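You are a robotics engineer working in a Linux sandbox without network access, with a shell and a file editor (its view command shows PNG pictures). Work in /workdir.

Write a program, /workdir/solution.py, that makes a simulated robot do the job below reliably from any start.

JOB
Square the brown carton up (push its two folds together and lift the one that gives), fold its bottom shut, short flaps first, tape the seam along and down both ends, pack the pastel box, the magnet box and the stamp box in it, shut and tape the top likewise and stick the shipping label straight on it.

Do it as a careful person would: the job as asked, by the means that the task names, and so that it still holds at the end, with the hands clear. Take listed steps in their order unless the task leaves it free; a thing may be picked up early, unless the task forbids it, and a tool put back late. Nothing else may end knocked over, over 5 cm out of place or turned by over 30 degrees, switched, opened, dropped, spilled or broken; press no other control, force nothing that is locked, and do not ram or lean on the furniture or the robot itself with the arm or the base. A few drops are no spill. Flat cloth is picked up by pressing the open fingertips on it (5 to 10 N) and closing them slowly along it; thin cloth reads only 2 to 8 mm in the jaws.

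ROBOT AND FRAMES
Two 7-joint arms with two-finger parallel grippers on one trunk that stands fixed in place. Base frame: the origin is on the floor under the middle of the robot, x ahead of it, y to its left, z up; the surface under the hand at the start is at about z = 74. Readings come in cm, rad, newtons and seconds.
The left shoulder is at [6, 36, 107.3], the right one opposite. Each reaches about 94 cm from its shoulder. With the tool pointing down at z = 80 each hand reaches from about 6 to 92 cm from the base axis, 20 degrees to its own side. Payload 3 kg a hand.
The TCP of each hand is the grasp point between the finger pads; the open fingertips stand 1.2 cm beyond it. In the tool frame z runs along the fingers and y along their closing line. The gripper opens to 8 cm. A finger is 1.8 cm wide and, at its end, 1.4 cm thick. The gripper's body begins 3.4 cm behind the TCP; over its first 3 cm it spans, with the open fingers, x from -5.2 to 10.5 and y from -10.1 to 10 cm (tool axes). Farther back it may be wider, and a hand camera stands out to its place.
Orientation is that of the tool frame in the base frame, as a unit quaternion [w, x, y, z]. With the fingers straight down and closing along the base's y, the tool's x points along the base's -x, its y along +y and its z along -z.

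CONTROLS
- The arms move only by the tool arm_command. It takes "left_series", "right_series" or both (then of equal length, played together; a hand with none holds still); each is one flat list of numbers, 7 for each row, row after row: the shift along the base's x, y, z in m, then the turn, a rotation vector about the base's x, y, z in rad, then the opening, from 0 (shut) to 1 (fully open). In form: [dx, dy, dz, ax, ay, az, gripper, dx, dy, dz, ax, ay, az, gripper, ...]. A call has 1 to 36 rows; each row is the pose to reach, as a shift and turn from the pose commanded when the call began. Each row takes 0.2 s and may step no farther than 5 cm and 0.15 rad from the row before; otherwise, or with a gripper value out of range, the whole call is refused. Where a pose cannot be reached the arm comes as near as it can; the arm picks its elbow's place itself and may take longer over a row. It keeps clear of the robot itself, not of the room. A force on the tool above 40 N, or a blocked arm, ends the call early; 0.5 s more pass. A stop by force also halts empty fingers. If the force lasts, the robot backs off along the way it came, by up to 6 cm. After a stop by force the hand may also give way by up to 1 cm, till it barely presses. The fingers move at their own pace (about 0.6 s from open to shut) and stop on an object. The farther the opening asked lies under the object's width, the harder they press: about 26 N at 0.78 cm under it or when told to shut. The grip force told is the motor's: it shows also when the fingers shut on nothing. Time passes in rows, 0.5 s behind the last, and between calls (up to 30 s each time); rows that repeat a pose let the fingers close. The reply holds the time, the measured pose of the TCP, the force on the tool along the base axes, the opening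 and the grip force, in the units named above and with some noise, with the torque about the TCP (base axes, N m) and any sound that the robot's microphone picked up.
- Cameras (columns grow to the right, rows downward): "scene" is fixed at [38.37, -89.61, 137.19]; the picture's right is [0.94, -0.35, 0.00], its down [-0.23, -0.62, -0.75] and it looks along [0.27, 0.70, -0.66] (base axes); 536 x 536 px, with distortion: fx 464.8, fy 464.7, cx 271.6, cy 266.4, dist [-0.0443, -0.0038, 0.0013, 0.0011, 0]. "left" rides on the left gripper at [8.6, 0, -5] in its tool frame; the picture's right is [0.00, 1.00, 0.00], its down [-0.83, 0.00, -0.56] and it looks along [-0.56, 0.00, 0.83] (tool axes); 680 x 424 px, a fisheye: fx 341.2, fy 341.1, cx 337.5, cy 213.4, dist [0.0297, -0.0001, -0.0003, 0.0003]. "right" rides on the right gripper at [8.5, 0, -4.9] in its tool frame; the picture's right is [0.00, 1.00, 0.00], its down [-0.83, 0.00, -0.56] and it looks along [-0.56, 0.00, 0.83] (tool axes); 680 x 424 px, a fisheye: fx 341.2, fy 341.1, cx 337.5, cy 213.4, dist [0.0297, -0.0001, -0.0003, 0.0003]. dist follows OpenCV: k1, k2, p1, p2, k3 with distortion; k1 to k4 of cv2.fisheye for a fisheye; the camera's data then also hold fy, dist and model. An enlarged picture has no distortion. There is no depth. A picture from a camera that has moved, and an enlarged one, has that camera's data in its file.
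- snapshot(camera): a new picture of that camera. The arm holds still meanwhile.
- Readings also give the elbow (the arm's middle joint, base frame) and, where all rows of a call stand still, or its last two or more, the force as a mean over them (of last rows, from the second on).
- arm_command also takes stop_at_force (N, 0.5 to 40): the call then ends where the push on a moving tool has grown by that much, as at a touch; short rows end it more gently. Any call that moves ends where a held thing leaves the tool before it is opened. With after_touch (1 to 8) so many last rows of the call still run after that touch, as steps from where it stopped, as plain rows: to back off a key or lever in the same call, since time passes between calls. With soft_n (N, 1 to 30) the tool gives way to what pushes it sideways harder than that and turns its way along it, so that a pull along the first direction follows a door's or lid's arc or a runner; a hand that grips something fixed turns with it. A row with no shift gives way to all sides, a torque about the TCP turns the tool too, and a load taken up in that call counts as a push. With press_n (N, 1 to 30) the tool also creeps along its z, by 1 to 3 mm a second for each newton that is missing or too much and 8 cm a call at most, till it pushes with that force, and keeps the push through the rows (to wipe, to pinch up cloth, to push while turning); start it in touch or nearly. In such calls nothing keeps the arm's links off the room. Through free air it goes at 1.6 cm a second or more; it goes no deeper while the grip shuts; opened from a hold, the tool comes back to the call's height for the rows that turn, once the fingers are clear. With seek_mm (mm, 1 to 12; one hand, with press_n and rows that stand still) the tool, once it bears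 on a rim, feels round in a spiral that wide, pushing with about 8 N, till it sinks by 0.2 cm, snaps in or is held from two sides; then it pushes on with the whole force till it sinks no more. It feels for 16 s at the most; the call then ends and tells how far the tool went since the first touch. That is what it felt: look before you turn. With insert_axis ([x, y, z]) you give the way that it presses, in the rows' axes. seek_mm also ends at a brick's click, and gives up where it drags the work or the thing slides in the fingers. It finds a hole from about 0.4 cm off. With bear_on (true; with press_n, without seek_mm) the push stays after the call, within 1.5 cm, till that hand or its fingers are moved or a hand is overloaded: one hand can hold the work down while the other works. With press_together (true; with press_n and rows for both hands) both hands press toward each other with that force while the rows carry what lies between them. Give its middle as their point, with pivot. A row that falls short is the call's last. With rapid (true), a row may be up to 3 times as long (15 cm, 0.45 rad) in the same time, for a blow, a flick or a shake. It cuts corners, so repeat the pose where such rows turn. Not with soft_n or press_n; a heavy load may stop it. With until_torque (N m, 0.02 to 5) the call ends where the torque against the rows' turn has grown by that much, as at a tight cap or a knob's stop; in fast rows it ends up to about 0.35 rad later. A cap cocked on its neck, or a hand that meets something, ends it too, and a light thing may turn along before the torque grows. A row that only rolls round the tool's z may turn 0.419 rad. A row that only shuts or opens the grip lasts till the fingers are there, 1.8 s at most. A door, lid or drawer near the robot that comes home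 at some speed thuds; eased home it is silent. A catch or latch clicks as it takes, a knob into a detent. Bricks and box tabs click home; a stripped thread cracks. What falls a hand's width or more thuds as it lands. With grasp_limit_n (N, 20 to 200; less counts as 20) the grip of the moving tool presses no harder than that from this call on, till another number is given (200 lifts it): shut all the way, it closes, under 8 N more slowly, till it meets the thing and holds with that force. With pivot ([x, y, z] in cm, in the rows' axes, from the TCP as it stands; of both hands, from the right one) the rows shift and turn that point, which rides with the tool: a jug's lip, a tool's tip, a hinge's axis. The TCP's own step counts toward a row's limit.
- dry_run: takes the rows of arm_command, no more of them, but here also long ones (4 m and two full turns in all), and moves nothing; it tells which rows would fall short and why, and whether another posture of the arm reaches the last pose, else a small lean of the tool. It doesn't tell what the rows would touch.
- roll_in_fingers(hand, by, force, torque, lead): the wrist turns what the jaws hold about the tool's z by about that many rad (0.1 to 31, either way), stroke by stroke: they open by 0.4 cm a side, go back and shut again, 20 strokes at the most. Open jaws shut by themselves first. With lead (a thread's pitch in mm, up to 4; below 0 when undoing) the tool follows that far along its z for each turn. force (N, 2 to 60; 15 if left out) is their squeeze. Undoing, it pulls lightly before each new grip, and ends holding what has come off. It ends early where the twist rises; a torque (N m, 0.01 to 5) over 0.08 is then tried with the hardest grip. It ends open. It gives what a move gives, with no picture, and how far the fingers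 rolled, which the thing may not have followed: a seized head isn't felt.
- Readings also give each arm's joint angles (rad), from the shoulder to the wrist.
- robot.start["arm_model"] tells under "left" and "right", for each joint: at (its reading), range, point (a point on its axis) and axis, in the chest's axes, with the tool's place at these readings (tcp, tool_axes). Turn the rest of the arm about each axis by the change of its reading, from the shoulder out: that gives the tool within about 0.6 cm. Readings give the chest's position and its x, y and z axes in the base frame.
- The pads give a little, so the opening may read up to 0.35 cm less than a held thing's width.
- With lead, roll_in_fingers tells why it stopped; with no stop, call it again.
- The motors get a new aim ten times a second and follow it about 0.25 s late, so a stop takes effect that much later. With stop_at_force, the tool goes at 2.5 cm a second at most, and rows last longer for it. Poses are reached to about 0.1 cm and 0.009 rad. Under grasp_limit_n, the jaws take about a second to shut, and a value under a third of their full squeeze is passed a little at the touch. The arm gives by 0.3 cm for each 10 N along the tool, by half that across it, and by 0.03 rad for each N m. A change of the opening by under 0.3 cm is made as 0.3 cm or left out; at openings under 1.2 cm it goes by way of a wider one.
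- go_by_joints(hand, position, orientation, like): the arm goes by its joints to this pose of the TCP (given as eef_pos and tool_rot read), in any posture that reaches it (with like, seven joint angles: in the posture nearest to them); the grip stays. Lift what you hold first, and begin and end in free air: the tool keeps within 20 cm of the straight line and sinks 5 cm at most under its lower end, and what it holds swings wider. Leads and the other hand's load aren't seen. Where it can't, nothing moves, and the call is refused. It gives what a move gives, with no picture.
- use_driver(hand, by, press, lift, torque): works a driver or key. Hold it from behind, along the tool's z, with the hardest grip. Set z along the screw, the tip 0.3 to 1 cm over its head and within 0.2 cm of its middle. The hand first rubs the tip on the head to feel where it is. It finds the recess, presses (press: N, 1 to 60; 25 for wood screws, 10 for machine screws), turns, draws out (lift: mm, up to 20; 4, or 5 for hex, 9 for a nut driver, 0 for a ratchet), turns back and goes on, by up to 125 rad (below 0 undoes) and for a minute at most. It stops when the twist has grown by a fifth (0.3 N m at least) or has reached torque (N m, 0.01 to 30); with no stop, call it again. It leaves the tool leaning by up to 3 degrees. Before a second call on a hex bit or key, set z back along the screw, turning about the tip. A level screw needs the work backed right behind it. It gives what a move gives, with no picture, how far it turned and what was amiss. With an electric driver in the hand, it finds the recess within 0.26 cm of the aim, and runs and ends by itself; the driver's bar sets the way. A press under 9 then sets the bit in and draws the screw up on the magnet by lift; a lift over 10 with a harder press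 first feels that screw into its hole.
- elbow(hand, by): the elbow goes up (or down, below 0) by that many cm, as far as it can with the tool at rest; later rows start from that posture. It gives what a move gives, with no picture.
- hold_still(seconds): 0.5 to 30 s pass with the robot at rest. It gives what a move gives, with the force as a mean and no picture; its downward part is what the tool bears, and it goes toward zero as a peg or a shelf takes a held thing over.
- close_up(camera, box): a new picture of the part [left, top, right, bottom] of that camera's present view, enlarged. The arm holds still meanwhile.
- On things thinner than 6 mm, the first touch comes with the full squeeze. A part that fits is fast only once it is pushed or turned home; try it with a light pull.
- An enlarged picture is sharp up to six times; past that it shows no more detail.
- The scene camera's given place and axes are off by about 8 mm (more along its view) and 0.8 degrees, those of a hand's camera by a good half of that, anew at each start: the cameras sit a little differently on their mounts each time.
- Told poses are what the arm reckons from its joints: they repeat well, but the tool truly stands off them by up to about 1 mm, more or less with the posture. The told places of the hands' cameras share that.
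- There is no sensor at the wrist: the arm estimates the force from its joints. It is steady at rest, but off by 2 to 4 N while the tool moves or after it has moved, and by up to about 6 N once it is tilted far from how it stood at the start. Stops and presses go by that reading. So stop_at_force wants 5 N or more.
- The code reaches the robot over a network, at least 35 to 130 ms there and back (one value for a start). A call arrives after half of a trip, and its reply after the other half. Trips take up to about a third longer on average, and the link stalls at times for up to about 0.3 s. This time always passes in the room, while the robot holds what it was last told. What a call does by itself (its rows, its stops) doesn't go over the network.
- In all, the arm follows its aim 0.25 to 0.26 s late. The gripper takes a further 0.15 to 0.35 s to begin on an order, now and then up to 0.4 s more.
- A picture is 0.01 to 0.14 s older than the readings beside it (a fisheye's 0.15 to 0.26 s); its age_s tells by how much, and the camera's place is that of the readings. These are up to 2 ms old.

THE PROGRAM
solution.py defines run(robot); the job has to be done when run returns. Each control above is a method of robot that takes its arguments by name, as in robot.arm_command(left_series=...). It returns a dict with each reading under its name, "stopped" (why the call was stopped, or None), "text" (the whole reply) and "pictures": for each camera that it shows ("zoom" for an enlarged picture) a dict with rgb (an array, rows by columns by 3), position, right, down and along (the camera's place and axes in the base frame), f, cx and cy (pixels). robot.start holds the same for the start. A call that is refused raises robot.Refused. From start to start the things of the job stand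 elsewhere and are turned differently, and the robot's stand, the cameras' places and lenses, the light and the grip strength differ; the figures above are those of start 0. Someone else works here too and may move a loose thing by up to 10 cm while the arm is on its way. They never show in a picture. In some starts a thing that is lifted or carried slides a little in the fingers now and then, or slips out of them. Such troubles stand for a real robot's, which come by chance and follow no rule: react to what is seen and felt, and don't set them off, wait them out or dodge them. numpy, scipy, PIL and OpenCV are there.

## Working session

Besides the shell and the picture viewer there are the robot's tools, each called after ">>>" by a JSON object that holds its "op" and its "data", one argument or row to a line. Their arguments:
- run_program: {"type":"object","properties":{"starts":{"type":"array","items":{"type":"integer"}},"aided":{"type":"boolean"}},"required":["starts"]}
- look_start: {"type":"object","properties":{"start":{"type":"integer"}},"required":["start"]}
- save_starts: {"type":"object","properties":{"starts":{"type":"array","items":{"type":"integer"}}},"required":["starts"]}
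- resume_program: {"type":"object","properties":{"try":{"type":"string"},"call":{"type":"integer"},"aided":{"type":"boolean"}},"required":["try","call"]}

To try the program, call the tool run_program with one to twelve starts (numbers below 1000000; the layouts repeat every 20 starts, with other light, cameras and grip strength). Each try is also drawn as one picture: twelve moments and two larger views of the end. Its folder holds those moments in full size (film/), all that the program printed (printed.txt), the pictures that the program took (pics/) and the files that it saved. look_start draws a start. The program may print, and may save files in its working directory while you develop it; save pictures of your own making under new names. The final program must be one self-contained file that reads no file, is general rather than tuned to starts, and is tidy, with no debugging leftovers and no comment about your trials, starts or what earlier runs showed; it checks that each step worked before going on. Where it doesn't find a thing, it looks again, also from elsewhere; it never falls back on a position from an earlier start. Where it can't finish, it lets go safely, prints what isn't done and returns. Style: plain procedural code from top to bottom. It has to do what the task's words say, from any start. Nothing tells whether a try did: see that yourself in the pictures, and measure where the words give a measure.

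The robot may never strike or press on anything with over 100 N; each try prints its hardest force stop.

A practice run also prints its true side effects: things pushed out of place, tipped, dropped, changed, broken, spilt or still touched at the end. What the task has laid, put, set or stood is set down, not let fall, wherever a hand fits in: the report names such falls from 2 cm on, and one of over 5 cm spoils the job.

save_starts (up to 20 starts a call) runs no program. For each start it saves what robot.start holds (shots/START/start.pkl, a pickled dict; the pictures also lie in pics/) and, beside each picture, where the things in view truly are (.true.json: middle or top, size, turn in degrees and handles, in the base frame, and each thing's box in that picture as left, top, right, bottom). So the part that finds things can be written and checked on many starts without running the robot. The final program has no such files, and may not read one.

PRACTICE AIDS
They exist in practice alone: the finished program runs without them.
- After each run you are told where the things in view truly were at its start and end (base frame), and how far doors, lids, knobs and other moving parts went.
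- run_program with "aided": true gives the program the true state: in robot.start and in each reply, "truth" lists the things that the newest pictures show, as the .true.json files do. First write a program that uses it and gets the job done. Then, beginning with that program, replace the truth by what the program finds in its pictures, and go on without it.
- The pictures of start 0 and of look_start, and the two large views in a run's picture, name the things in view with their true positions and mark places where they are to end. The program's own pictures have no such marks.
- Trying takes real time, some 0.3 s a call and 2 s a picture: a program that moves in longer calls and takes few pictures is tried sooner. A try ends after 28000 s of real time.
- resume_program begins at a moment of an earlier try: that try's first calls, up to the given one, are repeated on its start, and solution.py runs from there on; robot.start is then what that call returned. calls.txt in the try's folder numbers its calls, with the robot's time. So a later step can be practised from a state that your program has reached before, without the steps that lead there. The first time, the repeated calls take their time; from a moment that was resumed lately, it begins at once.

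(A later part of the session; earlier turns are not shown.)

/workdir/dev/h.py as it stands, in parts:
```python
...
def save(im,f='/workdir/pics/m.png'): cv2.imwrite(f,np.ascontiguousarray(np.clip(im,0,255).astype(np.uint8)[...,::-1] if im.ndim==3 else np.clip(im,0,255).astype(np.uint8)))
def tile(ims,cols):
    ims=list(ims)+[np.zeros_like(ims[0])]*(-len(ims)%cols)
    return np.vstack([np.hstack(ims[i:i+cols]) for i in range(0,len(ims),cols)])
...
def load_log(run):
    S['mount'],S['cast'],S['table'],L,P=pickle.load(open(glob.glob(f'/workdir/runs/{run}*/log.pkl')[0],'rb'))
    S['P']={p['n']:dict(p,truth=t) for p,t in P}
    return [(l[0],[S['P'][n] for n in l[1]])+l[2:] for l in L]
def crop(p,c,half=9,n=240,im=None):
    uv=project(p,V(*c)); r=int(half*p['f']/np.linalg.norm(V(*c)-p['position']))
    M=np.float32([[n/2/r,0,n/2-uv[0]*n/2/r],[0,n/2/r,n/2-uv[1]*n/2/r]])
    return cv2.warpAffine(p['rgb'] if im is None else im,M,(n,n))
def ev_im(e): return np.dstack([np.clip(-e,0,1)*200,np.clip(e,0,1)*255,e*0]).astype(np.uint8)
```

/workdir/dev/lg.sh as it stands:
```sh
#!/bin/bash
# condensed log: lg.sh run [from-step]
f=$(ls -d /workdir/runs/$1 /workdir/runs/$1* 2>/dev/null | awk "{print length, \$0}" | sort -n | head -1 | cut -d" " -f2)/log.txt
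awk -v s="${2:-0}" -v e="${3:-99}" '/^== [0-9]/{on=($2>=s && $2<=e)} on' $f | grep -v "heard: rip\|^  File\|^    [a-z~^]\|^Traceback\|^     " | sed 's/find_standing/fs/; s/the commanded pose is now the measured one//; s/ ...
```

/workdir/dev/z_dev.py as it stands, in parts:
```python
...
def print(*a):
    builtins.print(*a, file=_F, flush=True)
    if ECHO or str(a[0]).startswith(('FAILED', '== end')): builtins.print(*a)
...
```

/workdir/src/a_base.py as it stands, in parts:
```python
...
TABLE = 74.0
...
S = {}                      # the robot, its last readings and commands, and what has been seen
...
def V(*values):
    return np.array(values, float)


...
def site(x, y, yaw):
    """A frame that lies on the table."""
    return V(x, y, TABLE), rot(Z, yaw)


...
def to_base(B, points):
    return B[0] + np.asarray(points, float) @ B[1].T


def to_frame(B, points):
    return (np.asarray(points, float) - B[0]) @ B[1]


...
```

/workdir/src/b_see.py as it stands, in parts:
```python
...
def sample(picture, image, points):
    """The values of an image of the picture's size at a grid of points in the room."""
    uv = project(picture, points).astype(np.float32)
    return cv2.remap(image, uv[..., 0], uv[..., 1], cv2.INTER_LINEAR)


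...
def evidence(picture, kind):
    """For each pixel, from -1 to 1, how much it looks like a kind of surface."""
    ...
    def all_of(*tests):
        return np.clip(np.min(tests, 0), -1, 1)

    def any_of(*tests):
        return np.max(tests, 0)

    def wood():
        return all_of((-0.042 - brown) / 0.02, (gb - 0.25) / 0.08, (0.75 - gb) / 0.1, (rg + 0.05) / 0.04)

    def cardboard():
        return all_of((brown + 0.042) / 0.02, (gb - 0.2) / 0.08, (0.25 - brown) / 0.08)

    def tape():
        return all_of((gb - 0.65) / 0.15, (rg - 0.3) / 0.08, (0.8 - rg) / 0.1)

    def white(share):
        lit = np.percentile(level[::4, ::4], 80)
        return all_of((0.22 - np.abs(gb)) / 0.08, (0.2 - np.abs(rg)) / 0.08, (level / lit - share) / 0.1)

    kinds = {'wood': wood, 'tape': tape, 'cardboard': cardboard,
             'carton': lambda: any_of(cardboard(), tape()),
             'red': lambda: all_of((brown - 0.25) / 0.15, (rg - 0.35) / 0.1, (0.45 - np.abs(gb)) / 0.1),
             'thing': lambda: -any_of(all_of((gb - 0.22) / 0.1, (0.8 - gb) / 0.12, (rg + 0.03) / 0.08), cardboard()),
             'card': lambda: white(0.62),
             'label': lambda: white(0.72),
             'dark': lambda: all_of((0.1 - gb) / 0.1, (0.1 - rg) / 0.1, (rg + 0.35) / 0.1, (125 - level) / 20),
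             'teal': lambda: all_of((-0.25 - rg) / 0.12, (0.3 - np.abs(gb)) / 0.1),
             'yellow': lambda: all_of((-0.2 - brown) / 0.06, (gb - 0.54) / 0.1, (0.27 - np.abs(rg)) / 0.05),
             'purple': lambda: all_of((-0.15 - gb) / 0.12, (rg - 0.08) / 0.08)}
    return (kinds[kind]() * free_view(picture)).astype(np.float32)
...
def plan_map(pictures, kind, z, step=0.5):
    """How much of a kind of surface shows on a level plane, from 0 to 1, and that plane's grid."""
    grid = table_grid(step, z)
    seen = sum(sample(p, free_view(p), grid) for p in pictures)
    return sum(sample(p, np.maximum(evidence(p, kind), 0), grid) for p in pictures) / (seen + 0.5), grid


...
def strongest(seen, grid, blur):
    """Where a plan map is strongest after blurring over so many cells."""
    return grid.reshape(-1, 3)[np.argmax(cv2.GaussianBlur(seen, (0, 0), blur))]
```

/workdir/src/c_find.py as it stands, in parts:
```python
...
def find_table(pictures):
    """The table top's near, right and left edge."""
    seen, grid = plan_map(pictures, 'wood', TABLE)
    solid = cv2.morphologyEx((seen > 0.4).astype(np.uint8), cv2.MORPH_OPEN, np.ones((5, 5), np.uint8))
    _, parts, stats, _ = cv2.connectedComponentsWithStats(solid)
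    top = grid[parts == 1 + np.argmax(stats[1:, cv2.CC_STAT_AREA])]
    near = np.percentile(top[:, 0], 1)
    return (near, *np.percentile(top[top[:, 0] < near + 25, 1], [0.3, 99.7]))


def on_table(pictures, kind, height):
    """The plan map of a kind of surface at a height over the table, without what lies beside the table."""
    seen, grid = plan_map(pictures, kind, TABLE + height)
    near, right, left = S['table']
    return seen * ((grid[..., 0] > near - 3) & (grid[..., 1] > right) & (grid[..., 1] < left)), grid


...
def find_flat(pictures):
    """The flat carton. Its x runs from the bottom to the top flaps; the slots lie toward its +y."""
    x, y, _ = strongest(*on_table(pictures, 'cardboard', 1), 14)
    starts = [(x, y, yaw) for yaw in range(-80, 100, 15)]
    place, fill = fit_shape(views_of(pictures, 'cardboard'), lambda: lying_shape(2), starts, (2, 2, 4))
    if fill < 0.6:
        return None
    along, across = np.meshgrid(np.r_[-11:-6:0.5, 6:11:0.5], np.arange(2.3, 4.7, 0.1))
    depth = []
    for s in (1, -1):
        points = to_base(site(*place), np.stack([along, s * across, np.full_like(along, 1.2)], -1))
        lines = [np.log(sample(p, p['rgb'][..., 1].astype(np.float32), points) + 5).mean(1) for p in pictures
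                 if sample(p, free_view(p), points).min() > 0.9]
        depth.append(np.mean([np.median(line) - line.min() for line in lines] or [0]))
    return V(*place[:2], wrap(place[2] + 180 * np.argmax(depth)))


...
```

>>> {"op": "run_program", "data": {
  "starts": [7,19,4,5],
  "aided": true
}}

```text
start 7: the program ran to its end; ended at 336 s after 219 calls; force stops 0; side effects: none; picture: runs/071_start7/film.png
truly, at the start (base frame, cm): brown carton middle [57.1, -17.6, 74.2], turned -83.0 degrees; pastel box middle [62.3, -0.2, 75.3], turned -12.0 degrees; brown carton inside top [52.7, -18.1, 81.8], turned -83.0 degrees; magnet box middle [58.1, 22.9, 75.6], turned 68.0 degrees; stamp box middle [50.0, 12.1, 75.8], turned -159.0 degrees; shipping label middle [73.7, 6.7, 81.5], turned -95.0 degrees; brown carton back bottom flap middle [50.2, -33.5, 75.1], turned to 0.0 degrees (shut 90.0, open 0.0); brown carton back wall middle [59.0, -32.4, 75.1], turned to 178.0 degrees (shut 90.0, open 0.0); brown carton front bottom flap middle [48.3, -18.7, 74.2], turned to 0.0 degrees (shut 90.0, open 0.0); brown carton left bottom flap middle [48.3, -15.1, 74.8], turned to 0.0 degrees (shut 90.0, open 0.0); brown carton left wall middle [56.7, -14.1, 74.8], turned to 2.0 degrees (shut 90.0, open 0.0); brown carton right bottom flap middle [51.0, -37.0, 74.4], turned to -0.0 degrees (shut 90.0, open 0.0); brown carton right wall middle [59.4, -36.0, 74.4], turned to 2.0 degrees (shut 90.0, open 0.0); brown carton back top flap middle [67.8, -31.4, 75.1], turned to 0.0 degrees (shut 90.0, open 0.0); brown carton front top flap middle [66.0, -16.5, 74.2], turned to 0.0 degrees (shut 90.0, open 0.0); brown carton left top flap middle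 [65.1, -13.0, 74.8], turned to 0.0 degrees (shut 90.0, open 0.0)
truly, at the end (base frame, cm): brown carton middle [54.6, -15.8, 86.6], turned -163.0 degrees; pastel box middle [62.3, 0.2, 75.3], turned -15.0 degrees; brown carton inside top [56.8, -23.1, 91.1], turned -163.0 degrees; magnet box middle [58.1, 22.9, 75.6], turned 68.0 degrees; stamp box middle [50.0, 12.1, 75.8], turned -159.0 degrees; shipping label middle [73.7, 6.7, 81.5], turned -95.0 degrees; brown carton back bottom flap middle [57.5, -27.7, 94.0], turned to 53.4 degrees (shut 90.0, open 0.0); brown carton right bottom flap middle [49.4, -25.5, 90.8], turned to 97.3 degrees (shut 90.0, open 0.0); brown carton back wall middle [58.4, -30.6, 86.6], turned to 92.6 degrees (shut 90.0, open 0.0); brown carton front bottom flap middle [55.4, -18.7, 94.0], turned to 53.3 degrees (shut 90.0, open 0.0); brown carton right wall middle [45.8, -26.5, 86.6], turned to 87.4 degrees (shut 90.0, open 0.0); brown carton left bottom flap middle [63.5, -20.9, 91.0], turned to 94.6 degrees (shut 90.0, open 0.0); red tape gun middle [53.3, -42.9, 76.7], turned -12.0 degrees; brown carton back top flap middle [58.4, -30.5, 77.8], turned to 1.4 degrees (shut 90.0, open 0.0); brown carton right top flap middle [45.8, -26.4, 78.2], turned to -0.0 degrees (shut 90.0, open 0.0); brown carton front top flap middle [54.5, -15.7, 77.8], turned to -0.7 degrees (shut 90.0, open 0.0)
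truly, parts that move: brown carton back bottom flap turns from 90 (shut) to 0 (open) degrees: 0 at the start, -1.7 to 90.5 on the way, 53.4 at the end; brown carton back wall turns from 90 (shut) to 0 (open) degrees: 178 at the start, 70.9 to 178 on the way, 92.6 at the end; brown carton front bottom flap turns from 90 (shut) to 0 (open) degrees: 0 at the start, 0 to 90.4 on the way, 53.3 at the end; brown carton left bottom flap turns from 90 (shut) to 0 (open) degrees: 0 at the start, -1.5 to 159.2 on the way, 94.6 at the end; brown carton left wall turns from 90 (shut) to 0 (open) degrees: 2 at the start, 2 to 109.1 on the way, 87.4 at the end; brown carton right bottom flap turns from 90 (shut) to 0 (open) degrees: -0 at the start, -0.5 to 163.7 on the way, 97.3 at the end; brown carton right wall turns from 90 (shut) to 0 (open) degrees: 2 at the start, 2 to 109.1 on the way, 87.4 at the end; brown carton back top flap turns from 90 (shut) to 0 (open) degrees: 0 at the start, 0 to 3.2 on the way, 1.4 at the end
FAILED at call 219 tape_bottom>seal>search>need <run_path>.Failed: the tape gun was not found

start 19: the program ran to its end; ended at 635 s after 386 calls; force stops 0; side effects: none; picture: runs/071_start19/film.png
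truly, at the start (base frame, cm): brown carton middle [58.3, -21.7, 74.2], turned -52.0 degrees; pastel box middle [58.0, 13.3, 75.3], turned -16.0 degrees; brown carton inside top [54.8, -24.4, 81.8], turned -52.0 degrees; magnet box middle [53.3, -1.8, 75.6], turned 17.0 degrees; stamp box middle [80.0, -11.6, 75.8], turned 124.0 degrees; shipping label middle [77.4, 8.8, 81.5], turned -97.0 degrees; label feeder middle [79.9, 8.5, 77.7], turned -97.0 degrees; brown carton front bottom flap middle [51.3, -27.1, 74.2], turned to 0.0 degrees (shut 90.0, open 0.0); brown carton back bottom flap middle [60.5, -38.9, 75.1], turned to 0.0 degrees (shut 90.0, open 0.0); brown carton left bottom flap middle [49.4, -24.1, 74.8], turned to 0.0 degrees (shut 90.0, open 0.0); brown carton left top flap middle [62.9, -13.7, 74.8], turned to 0.0 degrees (shut 90.0, open 0.0); brown carton right bottom flap middle [62.9, -41.5, 74.4], turned to -0.0 degrees (shut 90.0, open 0.0); brown carton back wall middle [67.5, -33.5, 75.1], turned to 178.0 degrees (shut 90.0, open 0.0); brown carton left wall middle [56.2, -18.9, 74.8], turned to 2.0 degrees (shut 90.0, open 0.0); brown carton front top flap middle [65.3, -16.2, 74.2], turned to 0.0 degrees (shut 90.0, open 0.0); red tape gun middle [62.9, -60.6, 76.9], turned 10.0 degrees
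truly, at the end (base frame, cm): brown carton middle [53.4, -21.9, 79.2], turned 56.0 degrees; pastel box middle [58.0, 13.3, 75.3], turned -16.0 degrees; brown carton inside top [59.8, -26.2, 74.8], turned 56.0 degrees; magnet box middle [53.2, 1.2, 75.6], turned 15.0 degrees; stamp box middle [77.9, -8.7, 75.8], turned 125.0 degrees; shipping label middle [77.4, 8.8, 81.5], turned -97.0 degrees; brown carton right top flap middle [66.2, -16.6, 87.7], turned to -0.0 degrees (shut 90.0, open 0.0); brown carton back top flap middle [66.4, -29.9, 88.1], turned to 1.2 degrees (shut 90.0, open 0.0); brown carton right wall middle [66.2, -16.6, 79.2], turned to 87.5 degrees (shut 90.0, open 0.0); brown carton front top flap middle [53.5, -21.9, 88.1], turned to 1.1 degrees (shut 90.0, open 0.0); label feeder middle [79.9, 8.5, 77.7], turned -97.0 degrees; carton leaflet middle [99.2, -24.2, 87.3], turned -89.0 degrees; brown carton right bottom flap middle [64.2, -19.9, 74.8], turned to 93.2 degrees (shut 90.0, open 0.0); brown carton back wall middle [66.5, -29.9, 79.2], turned to 92.5 degrees (shut 90.0, open 0.0); brown carton left top flap middle [53.7, -35.2, 87.7], turned to 0.0 degrees (shut 90.0, open 0.0); brown carton back bottom flap middle [63.3, -27.8, 74.2], turned to 90.2 degrees (shut 90.0, open 0.0)
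truly, parts that move: brown carton front bottom flap turns from 90 (shut) to 0 (open) degrees: 0 at the start, 0 to 90.4 on the way, 90.3 at the end; brown carton back bottom flap turns from 90 (shut) to 0 (open) degrees: 0 at the start, -1.9 to 90.5 on the way, 90.2 at the end; brown carton left bottom flap turns from 90 (shut) to 0 (open) degrees: 0 at the start, -0.8 to 157.9 on the way, 90.8 at the end; brown carton left top flap turns from 90 (shut) to 0 (open) degrees: 0 at the start, 0 to 0 on the way, 0 at the end; brown carton right bottom flap turns from 90 (shut) to 0 (open) degrees: -0 at the start, -0.9 to 162.2 on the way, 93.2 at the end; brown carton back wall turns from 90 (shut) to 0 (open) degrees: 178 at the start, 70.9 to 178 on the way, 92.5 at the end; brown carton left wall turns from 90 (shut) to 0 (open) degrees: 2 at the start, 2 to 109.1 on the way, 87.5 at the end; brown carton front top flap turns from 90 (shut) to 0 (open) degrees: 0 at the start, -2.4 to 4.2 on the way, 1.1 at the end
FAILED at call 385 open_top>look_at_carton>look_from_home>hover>fly>need <run_path>.Failed: the left hand did not get to [ 57.  -5. 109.]

start 4: the program ran to its end; ended at 64 s after 51 calls; force stops 0; side effects: none; picture: runs/071_start4/film.png
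truly, at the start (base frame, cm): brown carton middle [50.3, -26.0, 74.2], turned -95.0 degrees; pastel box middle [39.7, 5.7, 75.3], turned 102.0 degrees; brown carton inside top [45.9, -25.6, 81.8], turned -95.0 degrees; magnet box middle [49.2, 4.9, 75.6], turned 59.0 degrees; stamp box middle [53.9, -6.0, 75.8], turned -112.0 degrees; shipping label middle [66.7, 3.5, 81.5], turned -85.0 degrees; brown carton back wall middle [49.0, -40.9, 75.1], turned to 178.0 degrees (shut 90.0, open 0.0); label feeder middle [69.2, 3.7, 77.7], turned -85.0 degrees; brown carton back top flap middle [57.8, -41.7, 75.1], turned to 0.0 degrees (shut 90.0, open 0.0); brown carton left wall middle [50.6, -22.5, 74.8], turned to 2.0 degrees (shut 90.0, open 0.0); brown carton front top flap middle [59.1, -26.8, 74.2], turned to 0.0 degrees (shut 90.0, open 0.0); brown carton back bottom flap middle [40.1, -40.2, 75.1], turned to 0.0 degrees (shut 90.0, open 0.0); brown carton left top flap middle [59.1, -23.3, 74.8], turned to 0.0 degrees (shut 90.0, open 0.0); brown carton front bottom flap middle [41.4, -25.2, 74.2], turned to 0.0 degrees (shut 90.0, open 0.0); brown carton left bottom flap middle [42.1, -21.8, 74.8], turned to 0.0 degrees (shut 90.0, open 0.0); brown carton right bottom flap middle [40.2, -43.7, 74.4], turned to -0.0 degrees (shut 90.0, open 0.0)
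truly, at the end (base frame, cm): brown carton middle [50.3, -26.0, 74.2], turned -95.0 degrees; pastel box middle [39.7, 5.7, 75.3], turned 102.0 degrees; brown carton inside top [45.9, -25.6, 81.8], turned -95.0 degrees; magnet box middle [49.2, 4.9, 75.6], turned 59.0 degrees; stamp box middle [53.9, -6.0, 75.8], turned -112.0 degrees; shipping label middle [66.7, 3.5, 81.5], turned -85.0 degrees; brown carton back wall middle [49.0, -40.9, 75.1], turned to 178.0 degrees (shut 90.0, open 0.0); brown carton back top flap middle [57.8, -41.7, 75.1], turned to 0.0 degrees (shut 90.0, open 0.0); label feeder middle [69.2, 3.7, 77.7], turned -85.0 degrees; brown carton back bottom flap middle [40.1, -40.2, 75.1], turned to 0.0 degrees (shut 90.0, open 0.0); brown carton right bottom flap middle [40.2, -43.7, 74.4], turned to -0.0 degrees (shut 90.0, open 0.0); red tape gun middle [52.9, -60.6, 76.9], turned 10.0 degrees; brown carton front top flap middle [59.1, -26.8, 74.2], turned to 0.0 degrees (shut 90.0, open 0.0); brown carton left wall middle [50.6, -22.5, 74.8], turned to 2.0 degrees (shut 90.0, open 0.0); brown carton left top flap middle [59.1, -23.3, 74.8], turned to 0.0 degrees (shut 90.0, open 0.0); brown carton front bottom flap middle [41.4, -25.2, 74.2], turned to 0.0 degrees (shut 90.0, open 0.0)
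truly, parts that move: brown carton back wall turns from 90 (shut) to 0 (open) degrees: 178 at the start, 178 to 178 on the way, 178 at the end; brown carton back top flap turns from 90 (shut) to 0 (open) degrees: 0 at the start, 0 to 0 on the way, 0 at the end; brown carton left wall turns from 90 (shut) to 0 (open) degrees: 2 at the start, 2 to 2 on the way, 2 at the end; brown carton front top flap turns from 90 (shut) to 0 (open) degrees: 0 at the start, 0 to 0 on the way, 0 at the end; brown carton back bottom flap turns from 90 (shut) to 0 (open) degrees: 0 at the start, 0 to 0 on the way, 0 at the end; brown carton left top flap turns from 90 (shut) to 0 (open) degrees: 0 at the start, 0 to 0 on the way, 0 at the end; brown carton front bottom flap turns from 90 (shut) to 0 (open) degrees: 0 at the start, 0 to 0 on the way, 0 at the end; brown carton left bottom flap turns from 90 (shut) to 0 (open) degrees: 0 at the start, 0 to 0 on the way, 0 at the end
FAILED at call 51 survey>search>need <run_path>.Failed: the tape gun was not found

start 5: the program ran to its end; ended at 535 s after 328 calls; force stops 0; side effects: parcel pastels is still touched; picture: runs/071_start5/film.png
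truly, at the start (base frame, cm): brown carton middle [44.4, -17.1, 74.2], turned -86.0 degrees; pastel box middle [47.3, 29.1, 75.3], turned -138.0 degrees; brown carton inside top [39.9, -17.4, 81.8], turned -86.0 degrees; magnet box middle [33.0, 13.7, 75.6], turned 149.0 degrees; stamp box middle [47.8, 6.9, 75.8], turned 152.0 degrees; shipping label middle [60.6, 16.4, 81.5], turned -102.0 degrees; brown carton back top flap middle [54.3, -31.5, 75.1], turned to 0.0 degrees (shut 90.0, open 0.0); carton leaflet middle [83.0, -25.0, 87.3], turned -88.0 degrees; label feeder middle [63.2, 15.9, 77.7], turned -102.0 degrees; brown carton back wall middle [45.4, -32.1, 75.1], turned to 178.0 degrees (shut 90.0, open 0.0); brown carton front top flap middle [53.2, -16.5, 74.2], turned to 0.0 degrees (shut 90.0, open 0.0); brown carton right wall middle [45.7, -35.6, 74.4], turned to 2.0 degrees (shut 90.0, open 0.0); brown carton left top flap middle [52.6, -13.0, 74.8], turned to 0.0 degrees (shut 90.0, open 0.0); red tape gun middle [47.9, -50.6, 76.9], turned 10.0 degrees; brown carton left wall middle [44.1, -13.6, 74.8], turned to 2.0 degrees (shut 90.0, open 0.0); brown carton back bottom flap middle [36.5, -32.7, 75.1], turned to 0.0 degrees (shut 90.0, open 0.0)
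truly, at the end (base frame, cm): brown carton middle [50.1, -17.4, 79.2], turned 56.0 degrees; pastel box middle [47.2, 29.1, 78.3], turned -138.0 degrees; magnet box middle [33.0, 13.7, 75.6], turned 149.0 degrees; stamp box middle [47.8, 6.9, 75.8], turned 152.0 degrees; shipping label middle [60.6, 16.4, 81.5], turned -102.0 degrees; label feeder middle [63.2, 15.9, 77.7], turned -102.0 degrees; brown carton left top flap middle [49.9, -31.6, 87.6], turned to -16.5 degrees (shut 90.0, open 0.0); red tape gun middle [48.0, -50.5, 76.9], turned 10.0 degrees; brown carton back top flap middle [66.2, -27.4, 85.7], turned to -69.3 degrees (shut 90.0, open 0.0); brown carton left wall middle [50.4, -30.7, 79.2], turned to 87.5 degrees (shut 90.0, open 0.0); brown carton back wall middle [63.2, -25.4, 79.2], turned to 92.5 degrees (shut 90.0, open 0.0); brown carton left bottom flap middle [52.4, -27.4, 74.7], turned to 91.8 degrees (shut 90.0, open 0.0); brown carton front top flap middle [47.1, -15.4, 85.6], turned to -69.7 degrees (shut 90.0, open 0.0); brown carton back bottom flap middle [60.0, -23.3, 74.2], turned to 90.2 degrees (shut 90.0, open 0.0); brown carton right top flap middle [63.4, -11.2, 87.6], turned to -15.9 degrees (shut 90.0, open 0.0); brown carton right wall middle [62.9, -12.1, 79.2], turned to 87.5 degrees (shut 90.0, open 0.0)
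truly, parts that move: brown carton back top flap turns from 90 (shut) to 0 (open) degrees: 0 at the start, -124 to 4.1 on the way, -69.3 at the end; brown carton back wall turns from 90 (shut) to 0 (open) degrees: 178 at the start, 71.2 to 178 on the way, 92.5 at the end; brown carton front top flap turns from 90 (shut) to 0 (open) degrees: 0 at the start, -124.5 to 3.8 on the way, -69.7 at the end; brown carton right wall turns from 90 (shut) to 0 (open) degrees: 2 at the start, 2 to 108.8 on the way, 87.5 at the end; brown carton left top flap turns from 90 (shut) to 0 (open) degrees: 0 at the start, -37 to 0.2 on the way, -16.5 at the end; brown carton left wall turns from 90 (shut) to 0 (open) degrees: 2 at the start, 2 to 108.8 on the way, 87.5 at the end; brown carton back bottom flap turns from 90 (shut) to 0 (open) degrees: 0 at the start, -1.7 to 90.5 on the way, 90.2 at the end; brown carton right bottom flap turns from 90 (shut) to 0 (open) degrees: -0 at the start, -0.5 to 162.8 on the way, 93.1 at the end
FAILED at call 326 pack>put_box>snap>snap>call KeyError: 'left_eef_pos' hs = [h for h in HANDS if S['opening'][h] == 0 and np.linalg.norm(V(*r[h + '_eef
```

```bash
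cd /workdir; dev/lg.sh 071_start7 5 | tail -40; echo ----; dev/lg.sh 071_start19 5 | tail -32; echo ---; dev/lg.sh 071_start4; echo ---; dev/lg.sh 071_start5 | grep -v " fs:" | tail -30
```

```text
== 5 tape_bottom at call 164 t=263
  #184 find_gun: red ta [62.9,-55.4,9.9]
   #189 arm_co R[58.4,-57.8,99.1]F[1,-2,0]w0 stopped in row 8 (right hand): the held thing left the tool; 
   #192 MOVED red tape g [62.9,-55.4,79.8]>[53.3,-42.9,76.7] yaw 10>-12 tilt 175
  #199 find_gun: red tape gun NOT FOUND
  #205 find_gun: red tape gun NOT FOUND
  #213 find_gun: red tape gun NOT FOUND
  #219 find_gun: red tape gun NOT FOUND
FAILED at call 219 tape_bottom>seal>search>need <run_path>.Failed: the tape gun was not found 
<run_path>.Slipped: the tape gun slipped out of the fingers

During handling of the above exception, another exception occurred:

    S['gun'] = search(find_gun, 'the tape gun')
<run_path>.Failed: the tape gun was not found

----
== 5 tape_bottom at call 189 t=304
  #209 find_gun: red ta [63,-60.6,10.2]
   #214 MOVED red tape g [62.8,-60.7,79.9]>[59.1,-64,76.9] yaw 10>41 tilt 0
   #214 arm_co R[58.8,-63.2,92.8]F[-2,1,-1]w0 stopped in row 5 (right hand): the held thing left the tool; 
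  #224 find_gun: red ta [59.1,-64,41.1]
  #232 fs: [57,-23.5,18.8][90,53,52,78,80] fill 0.97 err [0.2,0.1,0.2] b:53,53,94,96 t:-1,1,?,-0 th87,
  #251 find_gun: red ta [59.1,-64,41]
   #283 arm_co R[36.3,-30.5,122.2]F[-1,2,-5]w2.2 heard: snap
  #297 fs: [58.3,-23.1,21.7][90,83,85,81,83] fill 0.95 err [0.2,-0.2,-0] b:90,90,94,96 t:2,-0,?,-0 th88,
  #297 seam_covered: True
== 6 turn_over at call 297 t=482
  #297 best_slide: [58,-23,-10]
  #311 fs: [57.8,-23,-11.4][90,84,71,90,90] fill 0.97 err [0,-0,-1.7] b:90,90,94,96 t:1,0,?,-0 th88,
  #335 fs: [57.8,-23.1,-11.4][90,0,-1,0,0] fill 0.98 err [0,-0.2,1.2] b:90,90,?,? t:1,0,0,-0 th88,
== 7 open_top at call 335 t=551
  #335 best_slide: [60,-26,56]
   #344 arm_co L[50.2,-19,107]F[-2,1,-2]w8.0R[67.9,-32.6,109]F[-2,0,0]w8 left hand OOR: row 4 (row 4: joint 5, 6 at its end ; short by 2 cm and 0.017 rad)
  #352 fs: [60,-26,56.4][90,1,2,-1,-1] fill 0.99 err [0.1,-0.1,0.4] b:?,?,91,93 t:1,1,0,-0 th88,
  #360 find_box: magnet [53.2,-1.6,16] err [-0,-0.1,0] z75.6 tilt0
   #366 MOVED magnet box [53.3,-1.8,75.6]>[53.3,1.2,75.6] yaw 17>16 tilt 0
  #375 find_box: stamp  [80.1,-11.6,124.5] err [0.1,-0,0.5] z75.8 tilt0
   #382 MOVED stamp box [80,-11.6,75.8]>[77.9,-8.7,75.8] yaw 124>124 tilt 0
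   #385 REFUSED go_by_joints it found no way there; nothing moved
   #385 arm_co L[52.4,2.2,114.9]F[0,0,-1]w8 left hand OOR: row 5 (row 5: the arm would meet the other arm; short by 1.1 cm and 0.105 rad)
FAILED at call 385 open_top>look_at_carton>look_from_home>hover>fly>need <run_path>.Failed: the left hand did not get to [ 57.  -5. 109.] 
    B, _, flaps = look_at_carton(TOP_UP, flaps)
    S['pictures'] = look_from_home()
<run_path>.Failed: the left hand did not get to [ 57.  -5. 109.]

---
== 0 survey at call 0 t=0
  #23 find_gun: red tape gun NOT FOUND
  #31 find_gun: red tape gun NOT FOUND
  #37 find_gun: red tape gun NOT FOUND
  #45 find_gun: red tape gun NOT FOUND
  #51 find_gun: red tape gun NOT FOUND
FAILED at call 51 survey>search>need <run_path>.Failed: the tape gun was not found 
    S['gun'] = S['gun rest'] = search(find_gun, 'the tape gun', pictures)
<run_path>.Failed: the tape gun was not found

---
  #30 best_place: [53,-21,-4]
  #46 find_lying: [52.9,-20.8,-3.3,1] fill 0.98 err [0.2,-0,0.7] th2,2
  #46 best_place: [55,-20,2]
  #63 find_lying: [54.6,-20.1,0,1.8] fill 0.99 err [0.2,0,1] th2,2
  #63 best_place: [55,-20,2]
  #77 find_lying: [54.7,-20.3,0.2,59.5] fill 0.98 err [0.1,-0.1,0.2] th59,
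== 2 stand_up at call 77 t=121
  #77 best_place: [57,-22,80]
== 3 square_up at call 87 t=143
  #113 best_place: [57,-23,60]
  #129 best_place: [57,-23,60]
== 4 fold_bottom at call 129 t=202
  #147 best_slide: [57,-23,18]
   #158 REFUSED go_by_joints it found no way there; nothing moved
== 5 tape_bottom at call 163 t=261
  #185 find_gun: red ta [48.3,-50.5,10.4]
   #210 SLID red tape g [-4,1.8,1.1]>[-4.2,1.4,1.1] yaw 14 tilt 89
   #211 arm_co R[36.8,-29.6,121.8]F[2,-2,-5]w2.2 heard: snap
   #213 SLID red tape g [-4.2,1.4,1.1]>[-4.1,1.8,1.4] yaw 10 tilt 2
  #225 seam_covered: True
== 6 turn_over at call 225 t=371
  #225 best_slide: [57,-19,-10]
== 7 open_top at call 263 t=437
  #263 best_slide: [57,-22,58]
   #298 REFUSED go_by_joints it found no way there; nothing moved
== 8 pack at call 314 t=520
  #320 find_box: pastel [47.3,29.1,42] err [-0,0,0] z75.3 tilt0
FAILED at call 326 pack>put_box>snap>snap>call KeyError: 'left_eef_pos' hs = [h for h in HANDS if S['opening'][h] == 0 and np.linalg.norm(V(*r[h + '_eef
KeyError: 'left_eef_pos'
```

```bash
cd /workdir; sed -i "s/hs = \[h for h in HANDS if S\['opening'\]\[h\] == 0 and np.linalg/r0 = r; r = {**S['read'], **r}; hs = [h for h in HANDS if S['opening'][h] == 0 and np.linalg/" dev/z_dev.py
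cat > dev/t.py <<'E'
from h import *
L=load_log('071_start4')
P=list(S['P'].values())
print(S['table'],S['cast'])
ps=[p for p in P if p['hand']=='right'][:4]
save(tile([cv2.resize(p['rgb'],None,fx=.6,fy=.6) for p in ps[:3]]+[cv2.resize(ev_im(evidence(p,'red')),None,fx=.6,fy=.6) for p in ps[:3]],3))
print(strongest(*on_table(P[:6],'red',5.5),4))
E
cd dev; python3 t.py
```

```text
(np.float64(32.5), np.float64(-51.5), np.float64(30.5)) {'left': array([-0.00938839,  0.022376  ]), 'right': array([0.01483417, 0.03126472])}
[53.5 -1.5 79.5]
```

View /workdir/pics/m.png

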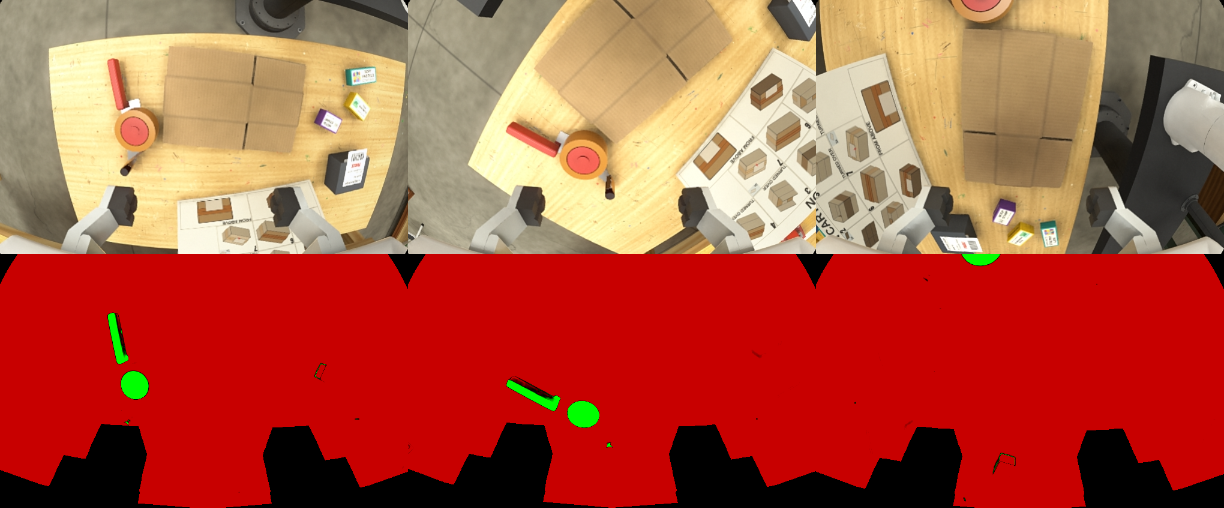

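```bash
cd /workdir; cat > dev/t.py <<'E'
from h import *
ims=[]
for f in sorted(glob.glob('/workdir/runs/0[67]*/log.pkl')):
    run=f.split('/')[-2]
    try: L=load_log(run)
    except Exception as e: continue
    P=list(S['P'].values())[:6]
    if len(P)<6 or P[0]['n']>12: continue
    seen,grid=plan_map(P,'wood',TABLE)
    c,_=plan_map(P,'cardboard',TABLE)
    print(run,np.round(S['table']))
    im=(np.dstack([seen,c,c*0])*255).astype(np.uint8)[::-1,::-1].copy()
    cv2.putText(im,run[4:],(3,12),0,0.4,(255,255,255),1)
    ims.append(im)
save(tile(ims,4))
E
cd dev; python3 t.py
```

```text
061_start1 [ 42. -78.  40.]
061_start12 [ 28. -63.  31.]
061_start2 [ 48. -84.  36.]
061_start3 [ 32. -83.  36.]
065_start16 [ 28. -83.  36.]
065_start19 [ 42. -88.  30.]
065_start7 [ 42. -83.  36.]
065_start8 [ 42. -64.  31.]
071_start19 [ 42. -88.  30.]
071_start4 [ 32. -52.  30.]
071_start5 [ 28. -78.  41.]
071_start7 [ 42. -83.  36.]
```

View /workdir/pics/m.png

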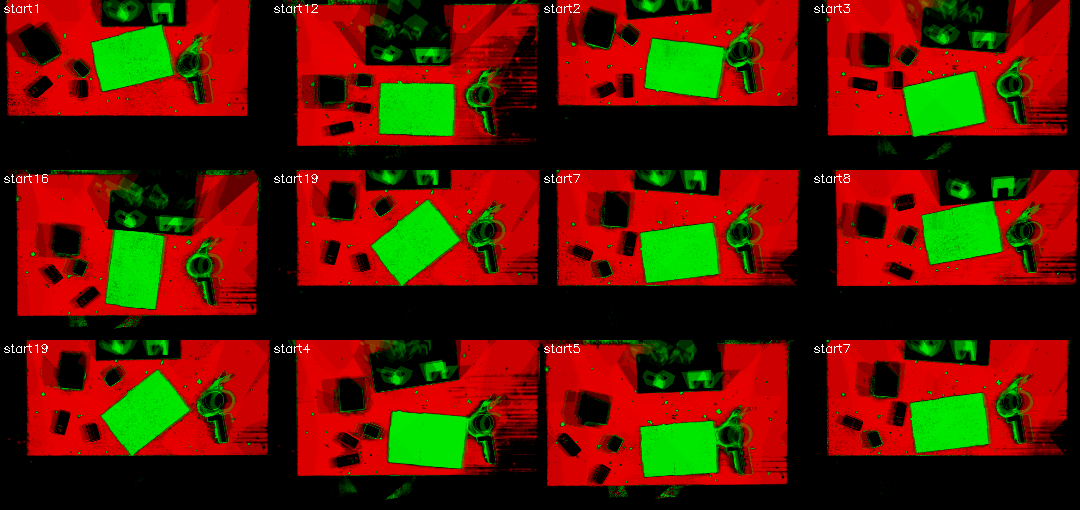

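```bash
cd /workdir; python3 - <<'E'
import re
f='src/b_see.py'; s=open(f).read()
s=s.replace("""             'carton': lambda: any_of(cardboard(), tape()),
""","""             'table': lambda: any_of(wood(), all_of((level - 220) / 15, (gb - 0.08) / 0.05)),
             'carton': lambda: any_of(cardboard(), tape()),
""")
open(f,'w').write(s)
f='src/c_find.py'; s=open(f).read()
s=s.replace("plan_map(pictures, 'wood', TABLE)","plan_map(pictures, 'table', TABLE)")
s=s.replace("""    top = grid[parts == 1 + np.argmax(stats[1:, cv2.CC_STAT_AREA])]
""","""    top = grid[(parts > 0) & (stats[parts, cv2.CC_STAT_AREA] > 0.25 * stats[1:, cv2.CC_STAT_AREA].max())]
""")
open(f,'w').write(s)
E
sed -i "s/plan_map(P,'wood',TABLE)/plan_map(P,'table',TABLE)/; s/print(run,np.round(S\['table'\]))/S['table']=find_table(P); print(run,np.round(S['table']),np.round(find_gun(P)))/" dev/t.py; cd dev; python3 t.py
cat > t2.py <<'E'
from h import *
L=load_log('071_start7')
P=list(S['P'].values())
ps=[p for p in P if p['hand']=='right'][-4:]
c=V(53.3,-42.9,77)
save(tile([crop(p,c,20,300) for p in ps[:3]]+[crop(p,c,20,300,ev_im(evidence(p,'red'))) for p in ps[:3]],3))
E
python3 t2.py
```

```text
061_start1 [ 42. -78.  40.] [ 63. -50.  10.]
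061_start12 [ 28. -88.  30.] [ 48. -60.  10.]
061_start2 [ 48. -84.  36.] [ 68. -55.  10.]
061_start3 [ 32. -84.  36.] [ 53. -56.  10.]
065_start16 [ 28. -83.  36.] [ 48. -55.  10.]
065_start19 [ 42. -88.  30.] [ 63. -61.  10.]
065_start7 [ 42. -84.  35.] [ 63. -55.  10.]
065_start8 [ 42. -88.  31.] [ 63. -60.  10.]
071_start19 [ 42. -88.  30.] [ 63. -61.  10.]
071_start4 [ 32. -88.  30.] [ 53. -61.  10.]
071_start5 [ 28. -78.  41.] [ 48. -51.  10.]
071_start7 [ 42. -84.  36.] [ 63. -55.  10.]
```

View /workdir/pics/m.png

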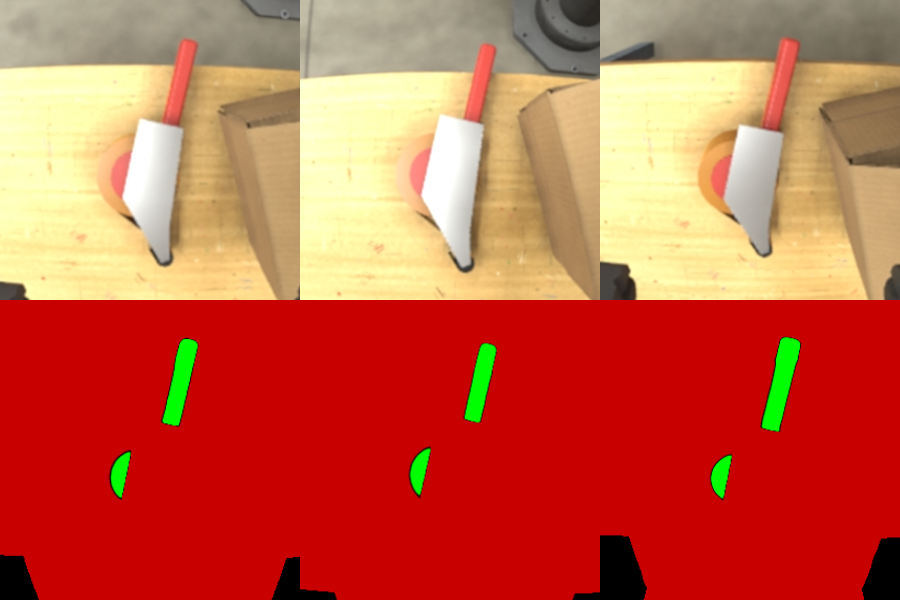

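```bash
cd /workdir/dev; cat > t2.py <<'E'
from h import *
L=load_log('071_start7')
P=list(S['P'].values())
ps=[p for p in P if p['hand']=='right'][-4:]
print([p['truth'].get('red tape gun') for p in ps][0])
G=site(53.3,-42.9,-12)
ims=[]
for z in (5.5,4.1,):
  for p in ps[:3:2]:
    x,y=np.meshgrid(np.arange(-18,18,0.05),np.arange(8,-8,-0.05))
    im=np.ascontiguousarray(sample(p,p['rgb'],to_base(G,np.stack([x,y,x*0+z],-1))))
    for k in range(-18,18,2): cv2.line(im,((k+18)*20,0),((k+18)*20,320),(0,0,255) if k%10==0 else (120,120,120),1)
    for k in range(-8,8,2): cv2.line(im,(0,(k+8)*20),(720,(k+8)*20),(0,0,255) if k==0 else (120,120,120),1)
    ims.append(im); print(to_frame(G,p['position']))
save(tile(ims,2))
E
python3 t2.py
```

```text
{'name': 'red tape gun', 'centre': [53.3, -42.9, 76.7], 'size': [30.7, 12.5, 5.8], 'yaw': -12.0, 'tilt': 175, 'foot_top_z': [72.5, 80.9], 'handles': [[44.6, -39.3, 76.0]], 'n': 199}
[-9.71049724 -0.97012547 51.78      ]
[-18.71299929  -2.91433657  46.57      ]
[-9.71049724 -0.97012547 51.78      ]
[-18.71299929  -2.91433657  46.57      ]
```

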